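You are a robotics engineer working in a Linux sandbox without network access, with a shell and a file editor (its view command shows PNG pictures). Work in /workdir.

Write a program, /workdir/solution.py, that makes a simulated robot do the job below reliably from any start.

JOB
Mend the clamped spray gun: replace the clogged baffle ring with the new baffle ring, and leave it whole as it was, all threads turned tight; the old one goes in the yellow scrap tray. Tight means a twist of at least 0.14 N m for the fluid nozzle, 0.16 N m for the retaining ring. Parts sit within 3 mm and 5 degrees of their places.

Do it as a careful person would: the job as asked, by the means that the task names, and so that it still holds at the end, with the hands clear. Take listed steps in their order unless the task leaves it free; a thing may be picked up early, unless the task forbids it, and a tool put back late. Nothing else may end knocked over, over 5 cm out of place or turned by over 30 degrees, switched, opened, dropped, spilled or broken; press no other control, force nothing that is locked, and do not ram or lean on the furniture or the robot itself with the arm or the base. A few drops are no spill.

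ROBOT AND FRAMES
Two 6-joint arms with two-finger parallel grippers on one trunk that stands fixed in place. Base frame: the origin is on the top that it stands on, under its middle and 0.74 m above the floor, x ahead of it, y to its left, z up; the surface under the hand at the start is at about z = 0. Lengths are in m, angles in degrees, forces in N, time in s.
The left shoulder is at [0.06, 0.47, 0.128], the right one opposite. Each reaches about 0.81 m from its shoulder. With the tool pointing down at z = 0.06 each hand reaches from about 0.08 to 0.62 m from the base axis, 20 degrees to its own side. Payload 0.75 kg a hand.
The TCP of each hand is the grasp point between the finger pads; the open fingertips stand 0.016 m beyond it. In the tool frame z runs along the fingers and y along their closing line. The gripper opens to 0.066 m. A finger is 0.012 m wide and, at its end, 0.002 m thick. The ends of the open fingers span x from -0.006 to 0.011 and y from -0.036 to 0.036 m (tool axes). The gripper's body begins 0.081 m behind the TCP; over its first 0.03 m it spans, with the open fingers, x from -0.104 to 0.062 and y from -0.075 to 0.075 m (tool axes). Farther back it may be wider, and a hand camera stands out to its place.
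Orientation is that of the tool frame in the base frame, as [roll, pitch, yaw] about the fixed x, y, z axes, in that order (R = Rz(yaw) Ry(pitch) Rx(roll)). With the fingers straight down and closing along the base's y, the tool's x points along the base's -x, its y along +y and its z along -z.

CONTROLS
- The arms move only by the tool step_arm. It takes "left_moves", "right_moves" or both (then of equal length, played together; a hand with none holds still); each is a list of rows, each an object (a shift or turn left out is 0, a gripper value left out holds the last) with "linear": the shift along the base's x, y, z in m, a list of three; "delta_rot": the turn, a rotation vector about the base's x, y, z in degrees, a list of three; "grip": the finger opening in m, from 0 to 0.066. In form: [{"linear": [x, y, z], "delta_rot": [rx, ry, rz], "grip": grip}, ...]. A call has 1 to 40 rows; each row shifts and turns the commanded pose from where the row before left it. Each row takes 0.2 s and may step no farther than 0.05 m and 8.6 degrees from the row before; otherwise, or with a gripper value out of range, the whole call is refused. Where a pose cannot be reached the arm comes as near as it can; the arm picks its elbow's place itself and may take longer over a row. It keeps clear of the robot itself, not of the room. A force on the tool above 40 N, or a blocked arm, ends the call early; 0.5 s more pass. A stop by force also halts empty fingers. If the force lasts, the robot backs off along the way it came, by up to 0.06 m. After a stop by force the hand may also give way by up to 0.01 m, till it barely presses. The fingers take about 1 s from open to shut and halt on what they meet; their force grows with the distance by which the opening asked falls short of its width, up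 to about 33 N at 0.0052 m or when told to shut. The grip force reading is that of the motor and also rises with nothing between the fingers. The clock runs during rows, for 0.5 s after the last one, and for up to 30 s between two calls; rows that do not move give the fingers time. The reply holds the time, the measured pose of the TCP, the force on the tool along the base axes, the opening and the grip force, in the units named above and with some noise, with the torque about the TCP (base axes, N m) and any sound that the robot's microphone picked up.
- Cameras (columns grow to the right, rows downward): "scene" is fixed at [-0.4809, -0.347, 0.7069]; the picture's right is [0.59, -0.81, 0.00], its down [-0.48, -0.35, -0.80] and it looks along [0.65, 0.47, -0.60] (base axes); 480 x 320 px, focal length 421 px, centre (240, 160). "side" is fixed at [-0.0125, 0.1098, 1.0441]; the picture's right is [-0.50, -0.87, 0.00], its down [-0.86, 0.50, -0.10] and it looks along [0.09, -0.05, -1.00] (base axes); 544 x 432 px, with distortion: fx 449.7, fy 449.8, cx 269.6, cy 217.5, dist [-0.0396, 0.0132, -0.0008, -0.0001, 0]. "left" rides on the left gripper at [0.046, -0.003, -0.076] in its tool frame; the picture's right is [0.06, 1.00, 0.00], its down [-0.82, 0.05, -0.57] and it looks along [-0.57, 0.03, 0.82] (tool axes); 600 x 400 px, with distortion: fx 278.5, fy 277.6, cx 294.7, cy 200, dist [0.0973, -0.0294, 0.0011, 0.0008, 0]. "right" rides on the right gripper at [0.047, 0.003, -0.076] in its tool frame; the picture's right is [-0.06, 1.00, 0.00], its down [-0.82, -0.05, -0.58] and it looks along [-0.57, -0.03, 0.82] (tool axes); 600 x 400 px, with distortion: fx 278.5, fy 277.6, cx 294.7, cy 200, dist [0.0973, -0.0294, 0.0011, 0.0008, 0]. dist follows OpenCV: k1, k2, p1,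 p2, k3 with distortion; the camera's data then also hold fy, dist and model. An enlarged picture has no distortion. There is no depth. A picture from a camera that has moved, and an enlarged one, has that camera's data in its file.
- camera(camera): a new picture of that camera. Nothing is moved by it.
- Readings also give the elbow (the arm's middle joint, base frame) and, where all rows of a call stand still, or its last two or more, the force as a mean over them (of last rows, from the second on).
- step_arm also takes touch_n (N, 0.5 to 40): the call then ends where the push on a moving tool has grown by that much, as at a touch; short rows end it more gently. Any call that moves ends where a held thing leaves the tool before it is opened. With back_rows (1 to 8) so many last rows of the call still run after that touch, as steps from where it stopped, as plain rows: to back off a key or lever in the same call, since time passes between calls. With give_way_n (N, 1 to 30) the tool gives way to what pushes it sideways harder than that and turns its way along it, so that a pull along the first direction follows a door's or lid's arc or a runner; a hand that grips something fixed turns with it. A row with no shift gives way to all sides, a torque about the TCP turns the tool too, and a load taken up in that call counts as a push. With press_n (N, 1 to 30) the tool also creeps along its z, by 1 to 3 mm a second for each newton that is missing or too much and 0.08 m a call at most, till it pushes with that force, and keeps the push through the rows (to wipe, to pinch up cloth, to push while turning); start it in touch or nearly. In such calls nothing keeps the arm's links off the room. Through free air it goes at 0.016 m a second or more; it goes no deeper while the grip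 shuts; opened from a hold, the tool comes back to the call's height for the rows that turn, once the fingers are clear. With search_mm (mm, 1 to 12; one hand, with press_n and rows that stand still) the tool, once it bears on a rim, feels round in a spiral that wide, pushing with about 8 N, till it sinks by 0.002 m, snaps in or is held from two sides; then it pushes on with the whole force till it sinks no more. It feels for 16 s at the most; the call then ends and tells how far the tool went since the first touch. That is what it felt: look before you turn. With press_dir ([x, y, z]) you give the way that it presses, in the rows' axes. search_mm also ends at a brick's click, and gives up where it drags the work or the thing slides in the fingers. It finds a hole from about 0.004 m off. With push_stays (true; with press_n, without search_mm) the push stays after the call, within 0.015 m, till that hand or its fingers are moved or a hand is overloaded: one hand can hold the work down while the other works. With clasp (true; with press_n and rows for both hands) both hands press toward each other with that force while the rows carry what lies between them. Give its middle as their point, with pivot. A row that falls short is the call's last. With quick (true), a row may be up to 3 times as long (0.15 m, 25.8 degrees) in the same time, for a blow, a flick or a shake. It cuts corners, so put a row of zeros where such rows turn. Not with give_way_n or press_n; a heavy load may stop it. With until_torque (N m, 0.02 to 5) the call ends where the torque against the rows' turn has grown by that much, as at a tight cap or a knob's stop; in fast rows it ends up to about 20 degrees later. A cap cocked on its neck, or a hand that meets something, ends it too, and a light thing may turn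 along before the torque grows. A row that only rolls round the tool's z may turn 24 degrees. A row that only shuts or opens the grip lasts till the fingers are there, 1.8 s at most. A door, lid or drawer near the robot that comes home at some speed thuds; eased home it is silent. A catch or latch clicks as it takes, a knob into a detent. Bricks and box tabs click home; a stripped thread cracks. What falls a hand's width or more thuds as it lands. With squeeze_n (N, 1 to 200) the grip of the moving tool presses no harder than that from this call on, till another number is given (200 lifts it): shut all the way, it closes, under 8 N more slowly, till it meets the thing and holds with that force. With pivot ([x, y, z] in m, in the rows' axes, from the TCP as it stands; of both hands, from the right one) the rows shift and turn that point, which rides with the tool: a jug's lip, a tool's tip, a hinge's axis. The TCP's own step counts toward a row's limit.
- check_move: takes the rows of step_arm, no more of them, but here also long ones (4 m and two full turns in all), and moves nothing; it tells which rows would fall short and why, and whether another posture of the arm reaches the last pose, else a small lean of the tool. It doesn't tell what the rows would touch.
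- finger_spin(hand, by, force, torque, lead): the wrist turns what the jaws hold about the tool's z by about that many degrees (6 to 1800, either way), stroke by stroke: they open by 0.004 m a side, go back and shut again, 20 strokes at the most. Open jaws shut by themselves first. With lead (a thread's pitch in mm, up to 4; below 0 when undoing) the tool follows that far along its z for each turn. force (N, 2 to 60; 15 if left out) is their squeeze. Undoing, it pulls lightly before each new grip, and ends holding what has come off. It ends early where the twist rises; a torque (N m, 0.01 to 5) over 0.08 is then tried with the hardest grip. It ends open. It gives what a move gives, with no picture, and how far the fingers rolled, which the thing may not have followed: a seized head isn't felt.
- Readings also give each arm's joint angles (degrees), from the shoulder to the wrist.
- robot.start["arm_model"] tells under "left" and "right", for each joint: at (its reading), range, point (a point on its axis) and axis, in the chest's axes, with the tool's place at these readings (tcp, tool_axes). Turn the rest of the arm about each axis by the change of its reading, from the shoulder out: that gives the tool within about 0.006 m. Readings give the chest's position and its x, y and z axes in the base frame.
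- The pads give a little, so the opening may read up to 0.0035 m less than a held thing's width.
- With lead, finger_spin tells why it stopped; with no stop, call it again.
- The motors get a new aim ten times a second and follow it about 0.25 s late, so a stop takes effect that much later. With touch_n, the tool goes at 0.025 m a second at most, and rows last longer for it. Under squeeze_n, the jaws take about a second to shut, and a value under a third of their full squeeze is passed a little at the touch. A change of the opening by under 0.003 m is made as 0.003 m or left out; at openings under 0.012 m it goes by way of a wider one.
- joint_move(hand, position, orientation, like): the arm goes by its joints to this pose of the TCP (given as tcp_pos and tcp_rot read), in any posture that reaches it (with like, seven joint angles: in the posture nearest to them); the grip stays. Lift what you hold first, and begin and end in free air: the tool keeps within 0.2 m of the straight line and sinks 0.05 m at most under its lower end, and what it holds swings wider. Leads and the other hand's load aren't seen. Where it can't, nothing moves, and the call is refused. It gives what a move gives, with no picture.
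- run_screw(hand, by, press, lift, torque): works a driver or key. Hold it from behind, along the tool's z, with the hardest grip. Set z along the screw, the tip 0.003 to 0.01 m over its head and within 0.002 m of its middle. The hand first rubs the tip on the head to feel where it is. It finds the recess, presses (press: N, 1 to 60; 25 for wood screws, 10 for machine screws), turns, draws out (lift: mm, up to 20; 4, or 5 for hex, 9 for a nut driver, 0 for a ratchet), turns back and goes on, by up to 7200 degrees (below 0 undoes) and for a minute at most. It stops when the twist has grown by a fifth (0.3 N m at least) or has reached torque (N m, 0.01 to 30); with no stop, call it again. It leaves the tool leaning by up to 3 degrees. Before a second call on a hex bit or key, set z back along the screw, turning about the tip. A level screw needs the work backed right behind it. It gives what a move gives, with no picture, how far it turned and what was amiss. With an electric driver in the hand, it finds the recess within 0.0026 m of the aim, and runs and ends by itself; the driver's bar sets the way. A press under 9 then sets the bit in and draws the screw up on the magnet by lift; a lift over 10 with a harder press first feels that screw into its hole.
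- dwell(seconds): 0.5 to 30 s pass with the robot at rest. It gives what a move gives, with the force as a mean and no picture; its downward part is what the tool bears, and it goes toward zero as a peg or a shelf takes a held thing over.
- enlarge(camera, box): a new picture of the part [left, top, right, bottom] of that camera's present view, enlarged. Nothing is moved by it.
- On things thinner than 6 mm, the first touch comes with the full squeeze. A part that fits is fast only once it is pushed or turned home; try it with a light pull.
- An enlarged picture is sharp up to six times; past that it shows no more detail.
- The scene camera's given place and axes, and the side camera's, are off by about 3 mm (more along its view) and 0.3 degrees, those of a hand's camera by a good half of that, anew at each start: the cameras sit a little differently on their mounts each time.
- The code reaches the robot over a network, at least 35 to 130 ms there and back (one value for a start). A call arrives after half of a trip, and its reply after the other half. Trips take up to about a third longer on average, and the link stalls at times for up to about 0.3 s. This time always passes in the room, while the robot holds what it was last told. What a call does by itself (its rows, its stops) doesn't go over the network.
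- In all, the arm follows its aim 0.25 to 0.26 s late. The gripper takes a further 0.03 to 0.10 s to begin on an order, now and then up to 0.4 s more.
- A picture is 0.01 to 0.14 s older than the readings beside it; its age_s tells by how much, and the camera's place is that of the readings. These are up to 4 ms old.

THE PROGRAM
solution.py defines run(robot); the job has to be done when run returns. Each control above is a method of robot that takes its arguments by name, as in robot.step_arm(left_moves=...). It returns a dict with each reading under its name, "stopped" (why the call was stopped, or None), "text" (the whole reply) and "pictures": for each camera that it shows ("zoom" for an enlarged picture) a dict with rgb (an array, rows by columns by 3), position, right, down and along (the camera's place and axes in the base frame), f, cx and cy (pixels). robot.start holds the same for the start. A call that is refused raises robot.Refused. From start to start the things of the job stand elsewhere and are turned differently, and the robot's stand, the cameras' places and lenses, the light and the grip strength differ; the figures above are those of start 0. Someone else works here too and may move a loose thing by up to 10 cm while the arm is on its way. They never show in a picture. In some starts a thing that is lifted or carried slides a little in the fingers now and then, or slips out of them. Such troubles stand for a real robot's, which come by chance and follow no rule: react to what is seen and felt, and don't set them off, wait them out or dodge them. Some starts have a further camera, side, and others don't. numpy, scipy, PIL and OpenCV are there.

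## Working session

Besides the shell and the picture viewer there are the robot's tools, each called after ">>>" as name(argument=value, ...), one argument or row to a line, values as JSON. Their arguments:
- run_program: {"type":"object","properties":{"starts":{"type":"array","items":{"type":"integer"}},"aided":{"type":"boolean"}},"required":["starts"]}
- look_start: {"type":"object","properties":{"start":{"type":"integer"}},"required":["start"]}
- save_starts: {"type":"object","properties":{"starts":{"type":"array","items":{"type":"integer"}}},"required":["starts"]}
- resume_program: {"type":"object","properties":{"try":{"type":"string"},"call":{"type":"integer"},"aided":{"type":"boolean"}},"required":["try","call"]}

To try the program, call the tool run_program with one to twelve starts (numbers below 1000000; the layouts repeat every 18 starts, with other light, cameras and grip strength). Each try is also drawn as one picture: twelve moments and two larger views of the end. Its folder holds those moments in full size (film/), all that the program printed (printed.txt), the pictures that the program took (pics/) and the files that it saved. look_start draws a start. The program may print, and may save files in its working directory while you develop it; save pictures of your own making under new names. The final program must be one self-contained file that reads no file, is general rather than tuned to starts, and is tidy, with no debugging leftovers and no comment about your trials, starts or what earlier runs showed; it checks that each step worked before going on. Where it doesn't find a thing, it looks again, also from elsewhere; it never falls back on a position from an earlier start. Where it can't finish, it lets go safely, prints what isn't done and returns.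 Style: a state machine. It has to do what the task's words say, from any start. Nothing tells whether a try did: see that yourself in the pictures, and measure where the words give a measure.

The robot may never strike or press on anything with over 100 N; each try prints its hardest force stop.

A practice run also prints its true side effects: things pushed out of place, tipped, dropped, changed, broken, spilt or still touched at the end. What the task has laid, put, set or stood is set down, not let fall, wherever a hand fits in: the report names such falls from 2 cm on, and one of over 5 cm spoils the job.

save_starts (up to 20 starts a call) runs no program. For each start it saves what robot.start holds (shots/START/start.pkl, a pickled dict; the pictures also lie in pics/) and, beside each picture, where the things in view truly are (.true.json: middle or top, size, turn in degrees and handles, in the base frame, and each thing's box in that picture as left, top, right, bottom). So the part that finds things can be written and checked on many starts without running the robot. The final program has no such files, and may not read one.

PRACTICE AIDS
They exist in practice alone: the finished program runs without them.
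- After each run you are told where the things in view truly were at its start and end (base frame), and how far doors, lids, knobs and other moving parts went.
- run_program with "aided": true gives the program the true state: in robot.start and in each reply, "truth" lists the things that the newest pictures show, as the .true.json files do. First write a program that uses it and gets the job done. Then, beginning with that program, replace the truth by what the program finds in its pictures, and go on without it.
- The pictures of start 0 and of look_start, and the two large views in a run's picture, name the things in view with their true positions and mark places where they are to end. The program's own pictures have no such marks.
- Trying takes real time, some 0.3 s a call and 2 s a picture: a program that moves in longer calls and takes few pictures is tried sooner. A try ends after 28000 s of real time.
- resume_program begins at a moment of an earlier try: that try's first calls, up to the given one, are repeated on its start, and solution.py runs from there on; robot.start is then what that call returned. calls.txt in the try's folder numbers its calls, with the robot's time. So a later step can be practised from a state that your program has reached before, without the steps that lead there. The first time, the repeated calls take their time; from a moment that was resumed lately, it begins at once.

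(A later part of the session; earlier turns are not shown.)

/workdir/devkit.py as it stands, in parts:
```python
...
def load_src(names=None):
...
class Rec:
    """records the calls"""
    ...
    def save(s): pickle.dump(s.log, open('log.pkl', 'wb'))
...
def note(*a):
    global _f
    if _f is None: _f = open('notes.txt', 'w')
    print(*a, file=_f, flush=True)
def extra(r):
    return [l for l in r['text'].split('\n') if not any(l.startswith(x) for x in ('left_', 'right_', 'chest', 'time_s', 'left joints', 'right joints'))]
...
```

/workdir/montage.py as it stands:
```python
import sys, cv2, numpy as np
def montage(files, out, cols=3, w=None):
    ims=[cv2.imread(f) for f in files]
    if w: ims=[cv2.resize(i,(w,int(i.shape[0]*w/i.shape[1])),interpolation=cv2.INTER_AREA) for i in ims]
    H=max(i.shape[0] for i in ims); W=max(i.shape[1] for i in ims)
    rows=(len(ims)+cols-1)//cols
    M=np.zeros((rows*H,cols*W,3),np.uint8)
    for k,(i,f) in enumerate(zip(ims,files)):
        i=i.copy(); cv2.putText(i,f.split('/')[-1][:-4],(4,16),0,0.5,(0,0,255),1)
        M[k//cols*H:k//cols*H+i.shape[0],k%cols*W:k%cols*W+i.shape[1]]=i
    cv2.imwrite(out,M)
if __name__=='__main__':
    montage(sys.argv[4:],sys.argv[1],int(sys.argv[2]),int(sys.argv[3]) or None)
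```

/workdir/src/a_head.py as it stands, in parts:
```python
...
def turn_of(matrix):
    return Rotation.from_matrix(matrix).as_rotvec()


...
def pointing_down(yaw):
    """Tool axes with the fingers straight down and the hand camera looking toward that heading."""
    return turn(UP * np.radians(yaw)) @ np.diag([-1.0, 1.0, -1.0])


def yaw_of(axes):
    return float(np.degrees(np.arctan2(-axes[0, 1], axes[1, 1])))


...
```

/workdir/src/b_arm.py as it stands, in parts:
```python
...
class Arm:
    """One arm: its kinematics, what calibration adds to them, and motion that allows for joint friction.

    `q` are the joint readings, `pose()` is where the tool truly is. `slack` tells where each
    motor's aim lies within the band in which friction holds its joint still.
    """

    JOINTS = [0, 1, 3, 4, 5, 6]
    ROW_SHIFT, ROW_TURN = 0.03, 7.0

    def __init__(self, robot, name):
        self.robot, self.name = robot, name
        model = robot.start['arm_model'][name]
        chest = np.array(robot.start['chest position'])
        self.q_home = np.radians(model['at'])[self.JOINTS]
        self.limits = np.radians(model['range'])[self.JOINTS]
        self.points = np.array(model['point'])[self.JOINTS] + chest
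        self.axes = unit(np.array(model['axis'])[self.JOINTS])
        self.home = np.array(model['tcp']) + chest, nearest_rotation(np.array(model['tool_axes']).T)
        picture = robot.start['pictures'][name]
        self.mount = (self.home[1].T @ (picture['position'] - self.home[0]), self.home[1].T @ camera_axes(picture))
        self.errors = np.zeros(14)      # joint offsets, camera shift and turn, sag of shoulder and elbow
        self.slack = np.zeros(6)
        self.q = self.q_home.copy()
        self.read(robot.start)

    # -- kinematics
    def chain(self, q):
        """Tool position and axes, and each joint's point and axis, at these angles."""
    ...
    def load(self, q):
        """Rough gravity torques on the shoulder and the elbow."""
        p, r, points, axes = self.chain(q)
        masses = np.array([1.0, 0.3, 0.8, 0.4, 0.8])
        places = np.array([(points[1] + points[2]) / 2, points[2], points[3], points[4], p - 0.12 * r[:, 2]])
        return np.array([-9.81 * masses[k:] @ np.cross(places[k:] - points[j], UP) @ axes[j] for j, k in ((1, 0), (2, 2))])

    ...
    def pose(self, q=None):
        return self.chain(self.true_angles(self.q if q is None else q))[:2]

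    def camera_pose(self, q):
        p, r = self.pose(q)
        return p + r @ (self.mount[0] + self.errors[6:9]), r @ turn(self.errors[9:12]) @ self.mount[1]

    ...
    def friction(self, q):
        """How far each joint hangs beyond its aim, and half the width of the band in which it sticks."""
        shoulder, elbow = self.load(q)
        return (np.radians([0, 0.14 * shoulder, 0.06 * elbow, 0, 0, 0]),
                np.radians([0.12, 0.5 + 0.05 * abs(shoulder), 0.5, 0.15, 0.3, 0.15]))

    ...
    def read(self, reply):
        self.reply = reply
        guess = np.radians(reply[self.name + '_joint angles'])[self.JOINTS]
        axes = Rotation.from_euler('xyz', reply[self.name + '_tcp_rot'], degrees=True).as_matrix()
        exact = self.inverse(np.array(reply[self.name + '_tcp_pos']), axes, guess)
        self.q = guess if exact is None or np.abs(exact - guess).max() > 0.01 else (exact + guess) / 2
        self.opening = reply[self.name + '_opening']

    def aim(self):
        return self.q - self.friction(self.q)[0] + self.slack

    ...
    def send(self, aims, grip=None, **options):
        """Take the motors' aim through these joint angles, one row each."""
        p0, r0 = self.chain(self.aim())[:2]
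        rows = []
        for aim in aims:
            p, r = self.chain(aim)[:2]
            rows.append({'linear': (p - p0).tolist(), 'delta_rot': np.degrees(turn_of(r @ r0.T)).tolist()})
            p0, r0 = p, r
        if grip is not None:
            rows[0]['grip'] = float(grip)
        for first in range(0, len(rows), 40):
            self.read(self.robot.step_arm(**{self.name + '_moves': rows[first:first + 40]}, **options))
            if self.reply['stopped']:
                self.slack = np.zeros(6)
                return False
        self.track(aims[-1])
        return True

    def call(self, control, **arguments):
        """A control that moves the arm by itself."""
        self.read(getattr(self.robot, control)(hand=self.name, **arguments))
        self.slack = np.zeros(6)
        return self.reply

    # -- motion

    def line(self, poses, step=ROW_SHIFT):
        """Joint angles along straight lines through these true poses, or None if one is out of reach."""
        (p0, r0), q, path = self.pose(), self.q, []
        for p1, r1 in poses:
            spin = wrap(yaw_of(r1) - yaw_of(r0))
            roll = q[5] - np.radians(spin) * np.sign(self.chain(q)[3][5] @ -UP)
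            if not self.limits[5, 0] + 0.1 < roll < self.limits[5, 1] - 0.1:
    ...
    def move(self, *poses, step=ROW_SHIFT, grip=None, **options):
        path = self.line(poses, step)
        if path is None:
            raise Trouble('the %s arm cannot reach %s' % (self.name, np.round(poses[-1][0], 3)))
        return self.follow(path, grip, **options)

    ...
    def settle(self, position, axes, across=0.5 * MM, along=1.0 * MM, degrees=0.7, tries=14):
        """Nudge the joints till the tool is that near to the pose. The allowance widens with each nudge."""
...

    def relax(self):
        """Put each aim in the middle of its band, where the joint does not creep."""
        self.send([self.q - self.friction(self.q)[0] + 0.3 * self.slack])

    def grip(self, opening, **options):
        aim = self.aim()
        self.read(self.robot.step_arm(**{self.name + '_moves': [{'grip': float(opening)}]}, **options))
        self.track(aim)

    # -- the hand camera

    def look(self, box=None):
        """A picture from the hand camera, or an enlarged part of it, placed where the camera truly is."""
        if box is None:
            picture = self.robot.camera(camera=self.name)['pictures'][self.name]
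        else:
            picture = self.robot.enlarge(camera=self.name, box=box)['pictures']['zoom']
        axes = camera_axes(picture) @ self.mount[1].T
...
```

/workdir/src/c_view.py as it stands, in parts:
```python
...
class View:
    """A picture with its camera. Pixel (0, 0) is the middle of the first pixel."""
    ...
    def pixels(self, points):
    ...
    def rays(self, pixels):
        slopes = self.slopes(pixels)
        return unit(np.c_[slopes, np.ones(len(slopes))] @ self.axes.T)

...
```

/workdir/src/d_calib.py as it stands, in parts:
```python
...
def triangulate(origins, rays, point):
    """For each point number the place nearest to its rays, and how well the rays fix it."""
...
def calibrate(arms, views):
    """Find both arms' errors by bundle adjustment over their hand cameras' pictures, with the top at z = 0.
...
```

View /workdir/view/a.png

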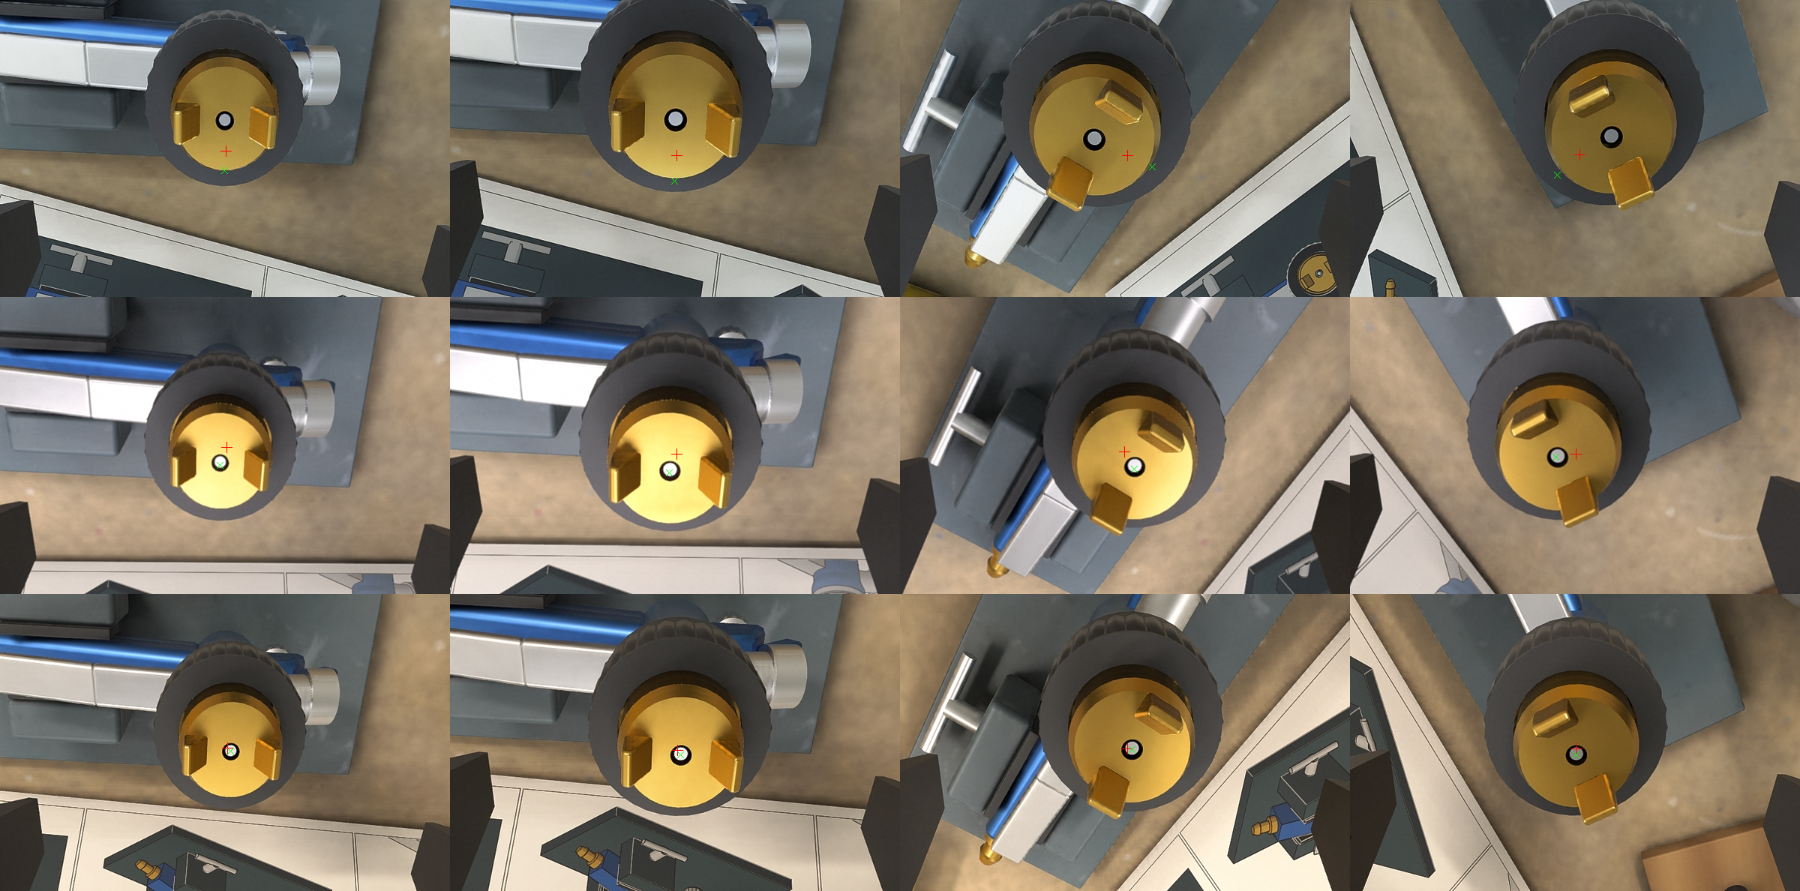

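```bash
cd /workdir; cat > xp.py <<'EOF'
from devkit import *
S = load_src(); globals().update({k: v for k, v in S.__dict__.items() if k[0] != '_'})
LEFT = [(0.22, 0.22, 0.32, 0), (0.16, 0.12, 0.30, -25), (0.16, 0.04, 0.24, 0), (0.16, 0.04, 0.24, -45), (0.18, 0.12, 0.26, -85), (0.25, 0.16, 0.30, -130), (0.26, 0.22, 0.30, -175),
        (0.20, 0.20, 0.24, -120), (0.12, 0.20, 0.22, -50), (0.08, 0.18, 0.20, 0), (0.12, 0.12, 0.23, 45), (0.17, 0.06, 0.25, 80), (0.17, 0.02, 0.24, 40), (0.22, 0.26, 0.32, 20)]
RIGHT = [(0.22, -0.22, 0.32, 0), (0.10, -0.2, 0.22, 0), (0.12, -0.2, 0.22, 45), (0.18, -0.12, 0.26, 85), (0.16, -0.03, 0.24, 45), (0.16, -0.02, 0.24, 0), (0.16, -0.05, 0.25, -45), (0.15, -0.10, 0.27, -80)]
def survey(L, R):
    views = []
    R.move((np.array([0.22, -0.33, 0.32]), pointing_down(0)))
    for arm, tour in ((L, LEFT), (R, RIGHT)):
        for x, y, z, yaw in tour:
            arm.move((np.array([x, y, z]), pointing_down(yaw)))
            views.append(arm.look())
    R.move((np.array([0.22, -0.33, 0.32]), pointing_down(0)))
    calibrate([L, R], views)
    return views
def zoom(arm, X, half=0.035):
    c, A = arm.camera_pose(arm.q); p = arm.robot.start['pictures'][arm.name] if 'pictures' in arm.robot.start and arm.name in arm.robot.start['pictures'] else arm.pic0
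    v = View(p, arm, arm.q); u = v.pixels(X); w = half * v.focal[0] / ((X - c) @ A[:, 2])
    return arm.look([int(max(0, u[0] - w)), int(max(0, u[1] - w)), int(min(600, u[0] + w)), int(min(400, u[1] + w))])
def st(arm, tag=''):
    p, r = arm.pose(); rp = arm.reply; n = arm.name
    note(tag, 't', rp['time_s'], 'call', len(arm.robot.log) - 1, 'p', p * 1000, 'tilt', np.degrees(r[:2, 2]), 'yaw %.1f' % yaw_of(r), 'F', rp[n + '_contact_force'], 'Tz', rp[n + '_wrist_torque'][2], 'open', rp[n + '_opening'], rp[n + '_gripper_force'], rp['stopped'], extra(rp))
def tr(arm, names=('retaining ring', 'air cap', 'fluid nozzle', 'clogged baffle ring', 'new baffle ring')):
    for t in arm.reply.get('truth', []):
        if t['name'] in names: note('      ', t['name'], t['centre'], t['yaw'], t['tilt'], t['foot_top_z'])
def goto(arm, P, yaw=0, **kw):
    arm.move((np.array(P), pointing_down(yaw)), **kw); return arm.settle(np.array(P), pointing_down(yaw))
def hole(z, g):
    u = z.pixels(at(g, 0.16)); s = z.focal[0] / np.linalg.norm(z.position - g) * 0.001
    b = z.rgb.max(2).astype(np.float32); k = np.zeros((61, 61), np.float32); rr = np.hypot(*np.mgrid[-30:31, -30:31]) / s
    k[rr < 1.1] = 1 / (rr < 1.1).sum(); m = (rr > 1.5) & (rr < 2.1); k[m] = -2 / m.sum(); m = (rr > 2.6) & (rr < 3.4); k[m] = 1 / m.sum()
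    f = cv2.filter2D(b, -1, k); yy, xx = np.mgrid[:f.shape[0], :f.shape[1]]; f[np.hypot(xx - u[0], yy - u[1]) > 9 * s] = -1e9
    return np.unravel_index(f.argmax(), f.shape)[::-1]
def resume(robot, path):
    d = pickle.load(open(path, 'rb'))
    last = robot.start
    robot.__dict__['start'] = d['start']
    L, R = Arm(robot, 'left'), Arm(robot, 'right')
    L.errors, R.errors = d['errors']
    L.read(last); R.read(last)
    return L, R, d
EOF
cat > solution.py <<'EOF'
import sys; sys.path.insert(0, '/workdir')
from xp import *
def run(robot):
    robot = Rec(robot)
    try: go(robot)
    finally: robot.save()
def go(robot):
    T = {t['name']: t for t in robot.start['truth']}
    L, R = Arm(robot, 'left'), Arm(robot, 'right')
    survey(L, R)
    g = np.array(T['air cap']['centre']); O = []; D = []
    for yaw in (-70, 70, 0):
        goto(L, at(g, 0.2), yaw); z = zoom(L, g); O.append(z.position); D.append(z.rays([hole(z, g)])[0])
    g = triangulate(np.array(O), np.array(D), np.zeros(3, int))[0][0]; note('g', g * 1000)
    pickle.dump(dict(start=robot.start, errors=(L.errors, R.errors), g=g), open('state.pkl', 'wb'))
    goto(L, at(g, 0.18)); goto(L, at(g, 0.144), step=0.006); st(L, 'at ring'); L.look()
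    L.grip(0.0); st(L, 'shut'); L.look(); tr(L)
    L.grip(0.055); st(L, 'open'); L.settle(at(g, 0.144), pointing_down(0)); st(L)
    for k in range(4):
        r = L.call('finger_spin', by=-360, force=20, lead=-1.5); st(L, 'spin'); note(r['text'][:0]); L.look(); tr(L)
        if L.opening < 0.046: break
EOF
```

```text
(no output)
```

>>> run_program(
  starts=[16],
  aided=true,
)

```text
start 16: the program ran to its end; ended at 361 s after 99 calls; force stops 0; side effects: none; picture: runs/009_start16/film.png
truly, at the start (base frame, m): new baffle ring middle [0.123, 0.255, 0.017], turned -20.0 degrees; air cap middle [0.129, -0.01, 0.155], turned -90.0 degrees; retaining ring middle [0.129, -0.01, 0.136], turned -90.0 degrees; scrap top [0.035, -0.237, 0.004], turned -82.0 degrees; spray gun leaflet middle [0.306, -0.036, 0.133], turned -93.0 degrees; clamped spray gun middle [0.129, -0.04, 0.068], turned -90.0 degrees; gun parts board middle [0.077, 0.203, 0.014], turned -99.0 degrees; yellow scrap tray middle [0.035, -0.237, 0.015], turned -82.0 degrees
truly, at the end (base frame, m): new baffle ring middle [0.123, 0.255, 0.017], turned -20.0 degrees; air cap middle [0.129, -0.01, 0.156], turned -90.0 degrees; fluid nozzle middle [0.129, -0.01, 0.142], turned -90.0 degrees; retaining ring middle [0.129, -0.01, 0.141], turned -41.0 degrees; scrap top [0.035, -0.237, 0.004], turned -82.0 degrees; clamped spray gun middle [0.129, -0.04, 0.068], turned -90.0 degrees; spray gun leaflet middle [0.306, -0.036, 0.133], turned -93.0 degrees; gun parts board middle [0.077, 0.203, 0.014], turned -99.0 degrees; yellow scrap tray middle [0.035, -0.237, 0.015], turned -82.0 degrees
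```

```bash
cd /workdir; cat runs/009_start16/notes.txt; python3 montage.py view/a.png 3 0 $(ls runs/009_start16/pics/*_left.png | tail -6)
```

```text
g [129.11  -9.32 159.94]
at ring t 97.2 call 83 p [129.47  -9.37 143.37] tilt [-0.05  0.  ] yaw 0.1 F [-1.3, -0.4, 2.6] Tz -0.01 open 0.0661 0.1 None []
shut t 98.9 call 85 p [129.57  -9.31 142.19] tilt [-0.06  0.1 ] yaw 0.1 F [-1.2, -1.5, 8.0] Tz 0.02 open 0.0414 32.9 None []
       new baffle ring [0.123, 0.255, 0.017] -20.0 0 [0.012, 0.022]
       air cap [0.129, -0.01, 0.156] -90.0 0 [0.14, 0.171]
       fluid nozzle [0.129, -0.01, 0.142] -90.0 0 [0.125, 0.16]
       retaining ring [0.129, -0.01, 0.136] -90.0 0 [0.124, 0.148]
open t 100.3 call 87 p [129.65  -9.57 142.56] tilt [-0.04 -0.05] yaw 0.1 F [0.9, -3.8, 2.0] Tz 0.02 open 0.0554 0.1 None []
 t 103.8 call 91 p [129.19  -9.19 143.38] tilt [ 0.16 -0.14] yaw -0.1 F [-1.5, 2.3, -1.8] Tz 0.01 open 0.0554 0.1 None []
spin t 174.7 call 92 p [129.4   -8.22 143.86] tilt [ 0.17 -0.04] yaw 68.6 F [0.9, -3.7, 1.4] Tz 0.0 open 0.0634 0.0 None ['fingers rolled: -305.0', 'strokes: 6']

       new baffle ring [0.123, 0.255, 0.017] -20.0 0 [0.012, 0.022]
       air cap [0.129, -0.01, 0.156] -90.0 0 [0.14, 0.171]
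       fluid nozzle [0.129, -0.01, 0.142] -90.0 0 [0.125, 0.16]
       retaining ring [0.129, -0.01, 0.138] -157.0 0 [0.126, 0.15]
spin t 218.7 call 94 p [129.   -9.3 147. ] tilt [-0.02  0.21] yaw 67.5 F [-1.0, 4.1, -1.9] Tz 0.0 open 0.0614 0.2 None ['fingers rolled: -360.0', 'strokes: 3']

       new baffle ring [0.123, 0.255, 0.017] -20.0 0 [0.012, 0.022]
       air cap [0.129, -0.01, 0.156] -90.0 0 [0.14, 0.171]
       fluid nozzle [0.129, -0.01, 0.142] -90.0 0 [0.125, 0.16]
       retaining ring [0.129, -0.01, 0.139] -158.0 0 [0.127, 0.151]
spin t 283.0 call 96 p [129.19  -8.95 150.98] tilt [-0.26  0.33] yaw 75.3 F [-0.7, 5.8, -2.2] Tz 0.04 open 0.0661 0.1 None ['fingers rolled: -360.0', 'strokes: 5']

       new baffle ring [0.123, 0.255, 0.017] -20.0 0 [0.012, 0.022]
       air cap [0.129, -0.01, 0.156] -90.0 0 [0.14, 0.171]
       fluid nozzle [0.129, -0.01, 0.142] -90.0 0 [0.125, 0.16]
       retaining ring [0.129, -0.01, 0.141] -158.0 0 [0.129, 0.153]
spin t 360.8 call 98 p [129.44  -8.99 167.51] tilt [-0.11  0.04] yaw 94.6 F [0.4, -1.8, 0.9] Tz -0.02 open 0.0661 0.1 None ['fingers rolled: -124.0', 'strokes: 4']

       new baffle ring [0.123, 0.255, 0.017] -20.0 0 [0.012, 0.022]
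       air cap [0.129, -0.01, 0.156] -90.0 0 [0.14, 0.171]
       fluid nozzle [0.129, -0.01, 0.142] -90.0 0 [0.125, 0.16]
       retaining ring [0.129, -0.01, 0.141] -41.0 0 [0.129, 0.153]
```

View /workdir/view/a.png

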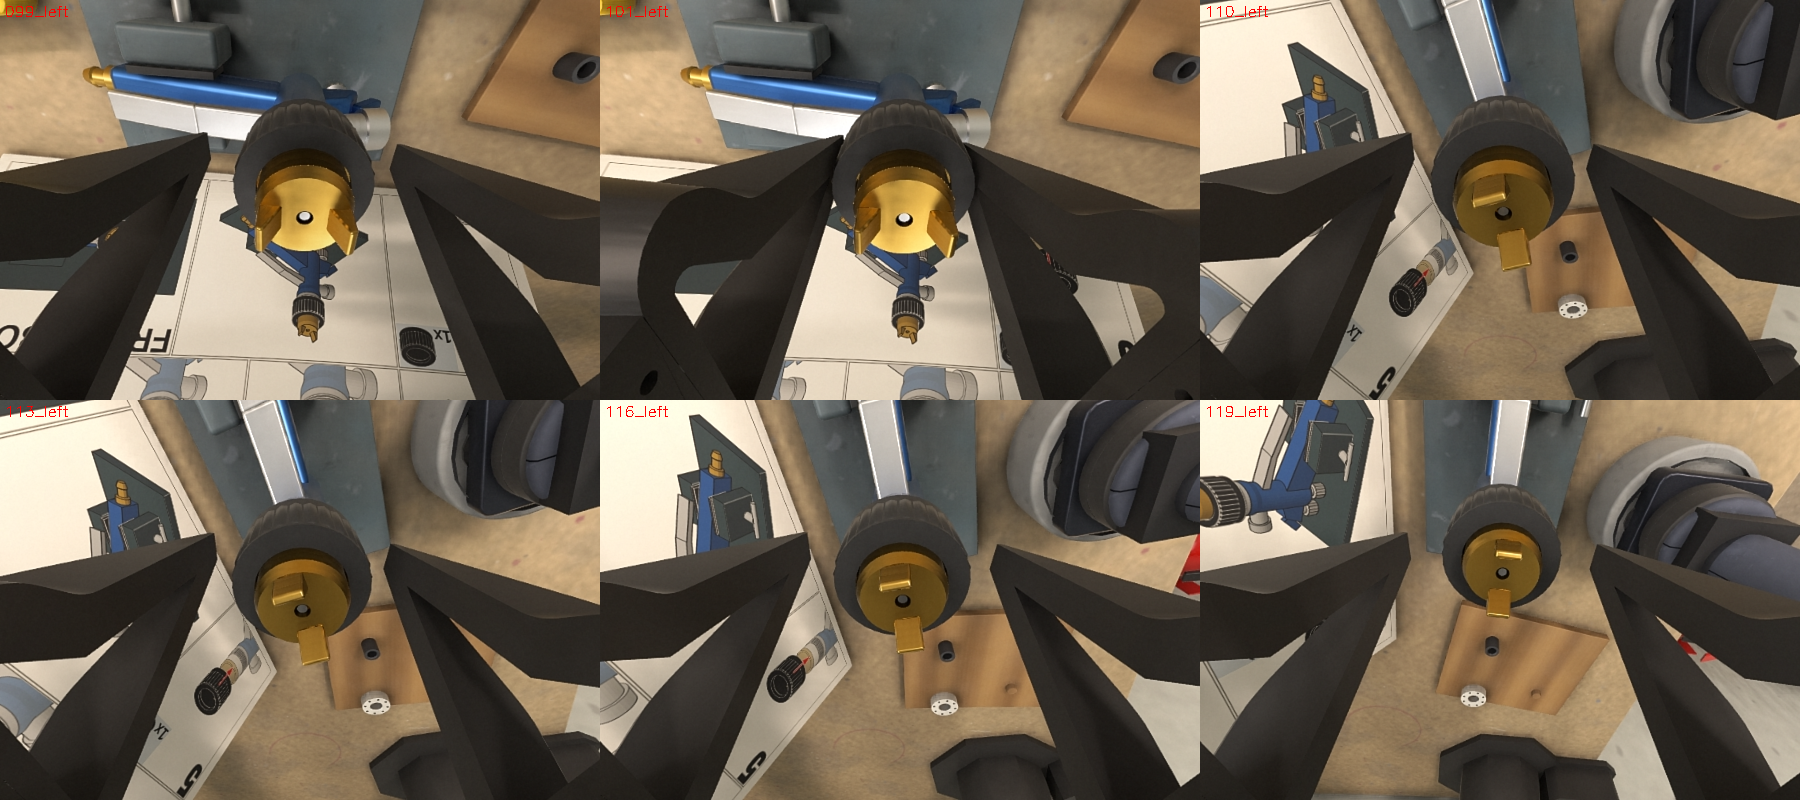

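```bash
cd /workdir; ls -l --time-style=full-iso runs/009_start16 | head; python3 -c "
import pickle
L=pickle.load(open('runs/009_start16/log.pkl','rb'))
for n,k,r in L:
    if n=='finger_spin': print([x for x in r if not x.startswith(('left_','right_'))], r['left_joint angles'])
"
```

```text
total 28712
-rw-r--r-- 1 agent agent     1829 1970-01-01 00:00:00.000000000 +0000 calls.txt
drwxr-xr-x 2 agent agent     4096 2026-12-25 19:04:39.081054805 +0000 film
-rw-r--r-- 1 agent agent  1563035 1970-01-01 00:00:00.000000000 +0000 film.png
-rw-r--r-- 1 agent agent 25198602 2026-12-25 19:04:12.093053818 +0000 log.pkl
-rw-r--r-- 1 agent agent     2470 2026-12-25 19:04:12.085053818 +0000 notes.txt
drwxr-xr-x 2 agent agent     4096 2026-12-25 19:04:12.078146354 +0000 pics
-rw-r--r-- 1 agent agent        0 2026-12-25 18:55:45.073035287 +0000 printed.txt
-rw-r--r-- 1 agent agent     1057 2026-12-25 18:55:44.562278524 +0000 solution.py
-rw-r--r-- 1 agent agent  2612606 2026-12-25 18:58:05.661040426 +0000 state.pkl
['stopped', 'text', 'time_s', 'chest position', 'chest axes', 'fingers rolled', 'strokes', 'truth', 'pictures'] [81.7, 25.7, 0.0, 69.7, 0.6, 84.2, 149.4]
['stopped', 'text', 'time_s', 'chest position', 'chest axes', 'fingers rolled', 'strokes', 'truth', 'pictures'] [81.7, 26.1, 0.0, 68.5, 0.7, 85.3, 148.2]
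['stopped', 'text', 'time_s', 'chest position', 'chest axes', 'fingers rolled', 'strokes', 'truth', 'pictures'] [81.6, 26.1, 0.0, 67.7, 0.9, 86.3, 156.0]
['stopped', 'text', 'time_s', 'chest position', 'chest axes', 'fingers rolled', 'strokes', 'truth', 'pictures'] [81.6, 25.7, 0.0, 65.2, 0.8, 88.9, 175.3]
```

```bash
cd /workdir; python3 - <<'EOF'
s=open('src/b_arm.py').read()
s=s.replace('''    `q` are the joint readings, `pose()` is where the tool truly is. `slack` tells where each
    motor's aim lies within the band in which friction holds its joint still.
''','''    `q` are the joint readings, `pose()` is where the tool truly is and `aim` is what the motors were
    last told. `slack` tells where each aim lies within the band in which friction holds its joint still.
''')
s=s.replace('''        self.slack = np.zeros(6)
        self.q = self.q_home.copy()
        self.read(robot.start)
''','''        self.bias = np.zeros(6)
        self.q = self.q_home.copy()
        self.read(robot.start)
        self.lose_aim()
''')
s=s.replace('''        return (np.radians([0, 0.14 * shoulder, 0.06 * elbow, 0, 0, 0]),
''','''        return (np.radians([0, 0.14 * shoulder, 0.06 * elbow, 0, 0, 0]) + self.bias,
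''')
a=s.index("    def aim(self):"); b=s.index("    # -- motion")
s=s[:a]+'''    def lose_aim(self):
        """After a stop the motors' aim is only known to be near the arm."""
        self.aim, self.slack, self.aim_known = self.q - self.friction(self.q)[0], np.zeros(6), False

    def fix_aim(self):
        """In free air: give the motors an aim that is known exactly."""
        if not self.aim_known:
            p, r = self.chain(self.aim)[:2]
            self.read(self.robot.joint_move(hand=self.name, position=p.tolist(), like=self.reply[self.name + '_joint angles'],
                                            orientation=Rotation.from_matrix(r).as_euler('xyz', degrees=True).tolist()))
            self.aim_known = not self.reply['stopped']
            self.track(True)

    def track(self, free):
        hang, band = self.friction(self.q)
        lead = self.aim + hang - self.q
        self.slack = np.clip(lead, -1.4 * band, 1.4 * band)
        if free:
            self.bias = np.clip(self.bias - (lead - self.slack), -0.02, 0.02)

    def send(self, aims, grip=None, free=True, **options):
        """Take the motors' aim through these joint angles, one row each. `free`: nothing touches the hand."""
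        p0, r0 = self.chain(self.aim)[:2]
        rows = []
        for aim in aims:
            p, r = self.chain(aim)[:2]
            rows.append({'linear': (p - p0).tolist(), 'delta_rot': np.degrees(turn_of(r @ r0.T)).tolist()})
            p0, r0 = p, r
        if grip is not None:
            rows[0]['grip'] = float(grip)
        for first in range(0, len(rows), 40):
            self.read(self.robot.step_arm(**{self.name + '_moves': rows[first:first + 40]}, **options))
            if self.reply['stopped']:
                self.lose_aim()
                return False
        self.aim = np.array(aims[-1])
        self.track(free)
        return True

    def call(self, control, **arguments):
        """A control that moves the arm by itself."""
        self.read(getattr(self.robot, control)(hand=self.name, **arguments))
        self.lose_aim()
        return self.reply

'''+s[b:]
s=s.replace("self.aim()","self.aim")
a=s.index("    def relax(self):"); b=s.index("    # -- the hand camera")
s=s[:a]+'''    def centred(self):
        """The aim at which no joint pulls either way."""
        return self.q - self.friction(self.q)[0]

    def grip(self, opening, **options):
        self.read(self.robot.step_arm(**{self.name + '_moves': [{'grip': float(opening)}]}, **options))
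        self.track(False)

    def roll(self, degrees, step, **options):
        """Turn the last joint alone, counter-clockwise as seen from above."""
        change = np.eye(6)[5] * np.radians(degrees) * np.sign(self.chain(self.q)[3][5] @ UP)
        count = int(np.ceil(abs(degrees) / step))
        return self.send(np.linspace(self.aim, self.aim + change, count + 1)[1:], free=False, **options)

'''+s[b:]
open('src/b_arm.py','w').write(s)
EOF
cp runs/009_start16/state.pkl state16.pkl
cat > solution.py <<'EOF'
import sys; sys.path.insert(0, '/workdir')
from xp import *
def run(robot):
    robot = Rec(robot)
    try: go(robot)
    finally: robot.save()
def tq(L, tag, name='retaining ring'):
    r = L.robot.dwell(seconds=0.5); L.read(r)
    t = [x for x in r['truth'] if x['name'] == name]
    note(tag, 'aim6 %.2f q6 %.2f lag %.2f' % tuple(np.degrees([L.aim[5], L.q[5], L.aim[5] - L.q[5]])), 'Tz', r['left_wrist_torque'][2], 'Fz', r['left_contact_force'][2], 'z %.1f' % (L.pose()[0][2] * 1000), [(x['yaw'], x['centre'][2]) for x in t], extra(r))
def go(robot):
    L, R, d = resume(robot, '/workdir/state16.pkl'); g = d['g']
    L.grip(0.066); L.move((at(g, 0.18), pointing_down(0)), step=0.01); L.fix_aim(); st(L, 'sync')
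    goto(L, at(g, 0.18), -60); goto(L, at(g, 0.144), -60, step=0.006); L.look()
    L.send([L.centred()]); L.grip(0.0); st(L, 'shut'); tq(L, 'held')
    for k in range(10):
        L.roll(1.5, 0.5); tq(L, 'undo')
    L.roll(30, 3); tq(L, 'undo30')
    L.roll(-25, 3); tq(L, 'back')
    for k in range(26):
        L.roll(-2, 0.7); tq(L, 'tight'); 
        if extra(L.reply): note(extra(L.reply))
    for n, kw, r in robot.log:
        if n == 'step_arm' and extra(r): note(r['time_s'], extra(r))
EOF
```

```text
(no output)
```

>>> resume_program(
  try="009_start16",
  call=91,
  aided=true,
)

```text
start 16: the program crashed; ended at 105 s after 2 calls; force stops 0; side effects: none; picture: runs/010_start16/film.png
truly, at the start (base frame, m): new baffle ring middle [0.123, 0.255, 0.017], turned -20.0 degrees; air cap middle [0.129, -0.01, 0.155], turned -90.0 degrees; retaining ring middle [0.129, -0.01, 0.136], turned -90.0 degrees; scrap top [0.035, -0.237, 0.004], turned -82.0 degrees; spray gun leaflet middle [0.306, -0.036, 0.133], turned -93.0 degrees; clamped spray gun middle [0.129, -0.04, 0.068], turned -90.0 degrees; gun parts board middle [0.077, 0.203, 0.014], turned -99.0 degrees; yellow scrap tray middle [0.035, -0.237, 0.015], turned -82.0 degrees
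truly, at the end (base frame, m): new baffle ring middle [0.123, 0.255, 0.017], turned -20.0 degrees; air cap middle [0.129, -0.01, 0.156], turned -90.0 degrees; retaining ring middle [0.129, -0.01, 0.136], turned -90.0 degrees; scrap top [0.035, -0.237, 0.004], turned -82.0 degrees; clamped spray gun middle [0.129, -0.04, 0.068], turned -90.0 degrees; spray gun leaflet middle [0.306, -0.036, 0.133], turned -93.0 degrees; gun parts board middle [0.077, 0.203, 0.014], turned -99.0 degrees; yellow scrap tray middle [0.035, -0.237, 0.015], turned -82.0 degrees
Traceback (most recent call last):
  File "solution.py", line 5, in run
    try: go(robot)
         ~~^^^^^^^
  File "solution.py", line 13, in go
    L.grip(0.066); L.move((at(g, 0.18), pointing_down(0)), step=0.01); L.fix_aim(); st(L, 'sync')
                   ~~~~~~^^^^^^^^^^^^^^^^^^^^^^^^^^^^^^^^^^^^^^^^^^^^
  File "/workdir/src/b_arm.py", line 180, in move
    return self.follow(path, grip, **options)
           ~~~~~~~~~~~^^^^^^^^^^^^^^^^^^^^^^^
  File "/workdir/src/b_arm.py", line 174, in follow
    return self.send(aims, grip, **options)
           ~~~~~~~~~^^^^^^^^^^^^^^^^^^^^^^^
  File "/workdir/src/b_arm.py", line 129, in send
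    self.read(self.robot.step_arm(**{self.name + '_moves': rows[first:first + 40]}, **options))
              ~~~~~~~~~~~~~~~~~~~^^^^^^^^^^^^^^^^^^^^^^^^^^^^^^^^^^^^^^^^^^^^^^^^^^^^^^^^^^^^^
  File "/workdir/devkit.py", line 19, in g
    r = f(**kw); s.log.append((n, kw, r)); return r
Refused: row 1 steps farther than a row can; nothing moved
```

```bash
cd /workdir; cat $(ls -d runs/* | tail -1)/notes.txt
```

```text
cat: runs/010_start16/notes.txt: No such file or directory
```

```bash
cd /workdir; sed -i 's/    L.read(last); R.read(last)/    L.read(last); R.read(last); L.lose_aim(); R.lose_aim()/' xp.py
```

```text
(no output)
```

>>> resume_program(
  try="009_start16",
  call=91,
  aided=true,
)

```text
start 16: the program ran to its end; ended at 210 s after 94 calls; force stops 0; side effects: gn ring is still touched; picture: runs/011_start16/film.png
truly, at the start (base frame, m): new baffle ring middle [0.123, 0.255, 0.017], turned -20.0 degrees; air cap middle [0.129, -0.01, 0.155], turned -90.0 degrees; retaining ring middle [0.129, -0.01, 0.136], turned -90.0 degrees; scrap top [0.035, -0.237, 0.004], turned -82.0 degrees; spray gun leaflet middle [0.306, -0.036, 0.133], turned -93.0 degrees; clamped spray gun middle [0.129, -0.04, 0.068], turned -90.0 degrees; gun parts board middle [0.077, 0.203, 0.014], turned -99.0 degrees; yellow scrap tray middle [0.035, -0.237, 0.015], turned -82.0 degrees
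truly, at the end (base frame, m): new baffle ring middle [0.123, 0.255, 0.017], turned -20.0 degrees; air cap middle [0.129, -0.01, 0.156], turned -90.0 degrees; fluid nozzle middle [0.129, -0.01, 0.142], turned -90.0 degrees; retaining ring middle [0.129, -0.01, 0.136], turned -90.0 degrees; scrap top [0.035, -0.237, 0.004], turned -82.0 degrees; clamped spray gun middle [0.129, -0.04, 0.068], turned -90.0 degrees; spray gun leaflet middle [0.306, -0.036, 0.133], turned -93.0 degrees; gun parts board middle [0.077, 0.203, 0.014], turned -99.0 degrees; yellow scrap tray middle [0.035, -0.237, 0.015], turned -82.0 degrees
```

```bash
cd /workdir; cat $(ls -d runs/* | tail -1)/notes.txt
```

```text
sync t 107.1 call 3 p [129.86 -10.59 184.41] tilt [ 0.25 -0.58] yaw 0.2 F [1.4, -8.9, 2.2] Tz 0.0 open 0.0661 0.0 None []
shut t 121.9 call 17 p [129.41  -9.18 143.99] tilt [-0.06 -0.18] yaw -60.0 F [0.5, 0.8, 0.9] Tz -0.01 open 0.0414 33.0 None []
held aim6 20.71 q6 20.70 lag 0.01 Tz 0.02 Fz 0.1 z 144.0 [(-90.0, 0.136)] []
undo aim6 22.21 q6 21.00 lag 1.21 Tz -0.3 Fz 0.3 z 144.0 [(-90.0, 0.136)] []
undo aim6 23.71 q6 22.10 lag 1.61 Tz -0.34 Fz -0.9 z 144.0 [(-89.0, 0.136)] []
undo aim6 25.21 q6 23.70 lag 1.52 Tz -0.29 Fz 0.0 z 144.0 [(-87.0, 0.136)] []
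undo aim6 26.71 q6 25.40 lag 1.31 Tz -0.34 Fz 0.5 z 144.0 [(-85.0, 0.136)] []
undo aim6 28.21 q6 26.50 lag 1.71 Tz -0.33 Fz -0.3 z 144.0 [(-84.0, 0.136)] []
undo aim6 29.71 q6 28.30 lag 1.41 Tz -0.3 Fz 0.2 z 144.0 [(-83.0, 0.136)] []
undo aim6 31.21 q6 29.91 lag 1.30 Tz -0.27 Fz -0.3 z 144.0 [(-81.0, 0.136)] []
undo aim6 32.71 q6 31.70 lag 1.01 Tz -0.26 Fz 0.4 z 144.0 [(-79.0, 0.136)] []
undo aim6 34.21 q6 33.02 lag 1.20 Tz -0.27 Fz -0.4 z 144.0 [(-78.0, 0.136)] []
undo aim6 35.71 q6 34.65 lag 1.07 Tz -0.17 Fz -0.2 z 144.3 [(-76.0, 0.136)] []
undo30 aim6 65.71 q6 65.70 lag 0.01 Tz -0.04 Fz -0.3 z 144.4 [(-45.0, 0.137)] []
back aim6 40.71 q6 41.64 lag -0.93 Tz 0.17 Fz -1.6 z 144.1 [(-69.0, 0.136)] []
tight aim6 38.71 q6 39.74 lag -1.03 Tz 0.2 Fz -0.3 z 144.1 [(-71.0, 0.136)] []
tight aim6 36.71 q6 37.73 lag -1.02 Tz 0.19 Fz -1.0 z 144.1 [(-73.0, 0.136)] []
tight aim6 34.71 q6 36.08 lag -1.37 Tz 0.19 Fz 2.2 z 144.1 [(-75.0, 0.136)] []
tight aim6 32.71 q6 33.84 lag -1.13 Tz 0.22 Fz 3.9 z 143.9 [(-77.0, 0.136)] []
tight aim6 30.71 q6 31.94 lag -1.22 Tz 0.29 Fz -0.7 z 143.9 [(-79.0, 0.136)] []
tight aim6 28.71 q6 30.28 lag -1.57 Tz 0.28 Fz 1.3 z 144.3 [(-80.0, 0.136)] []
tight aim6 26.71 q6 27.84 lag -1.13 Tz 0.35 Fz -0.4 z 143.9 [(-83.0, 0.136)] []
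tight aim6 24.71 q6 26.09 lag -1.38 Tz 0.3 Fz 1.9 z 144.3 [(-85.0, 0.136)] []
tight aim6 22.71 q6 24.12 lag -1.41 Tz 0.35 Fz 0.8 z 144.0 [(-86.0, 0.136)] []
tight aim6 20.71 q6 22.02 lag -1.31 Tz 0.3 Fz -0.8 z 144.3 [(-88.0, 0.136)] []
tight aim6 18.71 q6 20.33 lag -1.61 Tz 0.37 Fz 2.0 z 144.0 [(-90.0, 0.136)] []
tight aim6 16.71 q6 18.68 lag -1.96 Tz 0.44 Fz 1.8 z 144.0 [(-90.0, 0.136)] []
tight aim6 14.71 q6 16.15 lag -1.44 Tz 0.33 Fz 2.4 z 144.5 [(-90.0, 0.136)] []
tight aim6 12.71 q6 13.69 lag -0.98 Tz 0.26 Fz 0.6 z 144.3 [(-90.0, 0.136)] []
tight aim6 10.71 q6 11.61 lag -0.90 Tz 0.21 Fz 0.0 z 144.3 [(-90.0, 0.136)] []
tight aim6 8.71 q6 9.91 lag -1.20 Tz 0.23 Fz 0.7 z 144.3 [(-90.0, 0.136)] []
tight aim6 6.71 q6 8.29 lag -1.58 Tz 0.33 Fz -0.1 z 144.3 [(-90.0, 0.136)] []
tight aim6 4.71 q6 6.60 lag -1.89 Tz 0.51 Fz 2.0 z 144.3 [(-90.0, 0.136)] []
tight aim6 2.71 q6 5.13 lag -2.41 Tz 0.58 Fz -0.1 z 144.4 [(-90.0, 0.136)] []
tight aim6 0.71 q6 3.35 lag -2.64 Tz 0.68 Fz 2.1 z 144.4 [(-90.0, 0.136)] []
tight aim6 -1.29 q6 1.95 lag -3.24 Tz 0.69 Fz 2.0 z 144.5 [(-90.0, 0.136)] []
tight aim6 -3.29 q6 -0.81 lag -2.48 Tz 0.65 Fz 1.7 z 144.2 [(-90.0, 0.136)] []
tight aim6 -5.29 q6 -2.45 lag -2.84 Tz 0.65 Fz 2.4 z 144.1 [(-90.0, 0.136)] []
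tight aim6 -7.29 q6 -4.58 lag -2.71 Tz 0.66 Fz 0.6 z 144.5 [(-90.0, 0.136)] []
tight aim6 -9.29 q6 -6.80 lag -2.49 Tz 0.63 Fz 0.0 z 144.6 [(-90.0, 0.136)] []
tight aim6 -11.29 q6 -10.01 lag -1.28 Tz 0.38 Fz 0.1 z 144.6 [(-90.0, 0.136)] []
```

```bash
cd /workdir; cat >> xp.py <<'EOF'
def tq(L, tag, name='retaining ring'):
    r = L.reply
    t = [x for x in r.get('truth', []) if x['name'] == name]
    note(tag, 't', r['time_s'], 'aim6 %.2f q6 %.2f lag %.2f' % tuple(np.degrees([L.aim[5], L.q[5], L.aim[5] - L.q[5]])), 'Tz', r[L.name + '_wrist_torque'][2], 'Fz', r[L.name + '_contact_force'][2], 'p', L.pose()[0] * 1000, 'open', L.opening, [(x['yaw'], x['centre'], x['tilt']) for x in t], extra(r))
def around(L, g, z, zc, keep, tag, half=0.03, yaws=(-100, -30, 50)):
    for yaw in yaws:
        L.move((at(g, z), pointing_down(yaw))); v = zoom(L, at(g, zc), half); keep.append((tag, v.rgb, v.position, v.axes, v.focal, v.centre, L.pose()))
def shot(L, X, keep, tag, half=0.03):
    v = zoom(L, X, half); keep.append((tag, v.rgb, v.position, v.axes, v.focal, v.centre, L.pose()))
EOF
cat > solution.py <<'EOF'
import sys; sys.path.insert(0, '/workdir')
from xp import *
keep = []
def run(robot):
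    robot = Rec(robot)
    try: go(robot)
    finally: pickle.dump(keep, open('keep.pkl', 'wb'))
def go(robot):
    L, R, d = resume(robot, '/workdir/state16.pkl'); g = d['g']
    L.grip(0.066); L.move((at(g, 0.18), pointing_down(0)), step=0.01); L.fix_aim(); st(L, 'sync')
    around(L, g, 0.19, 0.15, keep, 'whole')
    L.move((at(g, 0.18), pointing_down(-120))); goto(L, at(g, 0.18), -240); goto(L, at(g, 0.143), -240, step=0.006); L.look()
    for k in range(5):
        L.send([L.centred()]); L.grip(0.0); tq(L, 'held')
        L.roll(320, 20); tq(L, 'rolled')
        if k >= 3:
            p0 = L.pose()[0]; L.move((at(g, p0[2] + 0.008), L.pose()[1]), step=0.002, free=False); tq(L, 'pull')
            if L.pose()[0][2] - p0[2] > 0.004: break
        L.grip(0.055); L.roll(-320, 20); L.settle(at(g, 0.143 + 0.0013 * (k + 1)), pointing_down(-240)); tq(L, 'back')
    Rr = L.pose()[1]
    L.move((at(g, 0.205), Rr), step=0.005); tq(L, 'lifted'); shot(L, L.pose()[0], keep, 'ring held', 0.035); L.look(); tq(L, 'lifted')
    st(L, 'LIFTED')
    P = np.array([0.045, 0.165, 0.0])
    L.move((at(g, 0.21), pointing_down(0)), (at(P, 0.19), pointing_down(0))); goto(L, at(P, 0.05), 0); L.look(); tq(L, 'over')
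    goto(L, at(P, 0.036), 0, step=0.004); tq(L, 'near')
    L.move((at(P, 0.027), pointing_down(0)), step=0.002, free=False); tq(L, 'down')
    L.send([L.centred()], free=False); L.grip(0.06); L.move((at(P, 0.07), pointing_down(0)), step=0.01); L.look(); tq(L, 'left')
    around(L, P, 0.07, 0.025, keep, 'ring parked', 0.035, (-50, 30))
    L.move((at(P, 0.19), pointing_down(0)), (at(g, 0.2), pointing_down(0)))
    around(L, g, 0.19, 0.15, keep, 'cap')
    goto(L, at(g, 0.19), -90); goto(L, at(g, 0.161), -90, step=0.006); L.send([L.centred()]); L.grip(0.0); tq(L, 'held', 'air cap')
    L.move((at(g, 0.2), pointing_down(-90)), step=0.004); shot(L, L.pose()[0], keep, 'cap held'); L.look(); tq(L, 'lifted', 'air cap')
    P = np.array([0.08, 0.215, 0.0])
    L.move((at(P, 0.17), pointing_down(-90))); goto(L, at(P, 0.05), -90); goto(L, at(P, 0.038), -90, step=0.004); tq(L, 'near', 'air cap')
    L.move((at(P, 0.029), pointing_down(-90)), step=0.002, free=False); tq(L, 'down', 'air cap')
    L.send([L.centred()], free=False); L.grip(0.05); L.move((at(P, 0.075), pointing_down(-90)), step=0.01); L.look(); tq(L, 'left', 'air cap')
    around(L, P, 0.075, 0.025, keep, 'cap parked', 0.03, (-90, 0))
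    L.grip(0.066)
    around(L, [0.116, 0.163], 0.07, 0.022, keep, 'socket', 0.025, (-60, 0, 40))
    around(L, [0.118, 0.25], 0.06, 0.02, keep, 'new', 0.03, (40, 0, -60))
    L.move((at(P, 0.17), pointing_down(0)), (at(g, 0.2), pointing_down(0)))
    around(L, g, 0.18, 0.143, keep, 'nozzle', 0.025); L.look(); tr(L); st(L, 'END')
EOF
```

```text
(no output)
```

>>> resume_program(
  try="009_start16",
  call=91,
  aided=true,
)

```text
start 16: the program ran to its end; ended at 283 s after 120 calls; force stops 0; side effects: none; picture: runs/012_start16/film.png
truly, at the start (base frame, m): new baffle ring middle [0.123, 0.255, 0.017], turned -20.0 degrees; air cap middle [0.129, -0.01, 0.155], turned -90.0 degrees; retaining ring middle [0.129, -0.01, 0.136], turned -90.0 degrees; scrap top [0.035, -0.237, 0.004], turned -82.0 degrees; spray gun leaflet middle [0.306, -0.036, 0.133], turned -93.0 degrees; clamped spray gun middle [0.129, -0.04, 0.068], turned -90.0 degrees; gun parts board middle [0.077, 0.203, 0.014], turned -99.0 degrees; yellow scrap tray middle [0.035, -0.237, 0.015], turned -82.0 degrees
truly, at the end (base frame, m): new baffle ring middle [0.123, 0.255, 0.017], turned -20.0 degrees; air cap middle [0.08, 0.213, 0.028], turned -90.0 degrees; fluid nozzle middle [0.129, -0.01, 0.142], turned -90.0 degrees; retaining ring middle [0.045, 0.164, 0.024], turned 27.0 degrees; clogged baffle ring middle [0.129, -0.01, 0.135], turned -90.0 degrees; scrap top [0.035, -0.237, 0.004], turned -82.0 degrees; clamped spray gun middle [0.129, -0.04, 0.068], turned -90.0 degrees; spray gun leaflet middle [0.306, -0.036, 0.133], turned -93.0 degrees; gun parts board middle [0.077, 0.203, 0.014], turned -99.0 degrees; yellow scrap tray middle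 [0.035, -0.237, 0.015], turned -82.0 degrees
```

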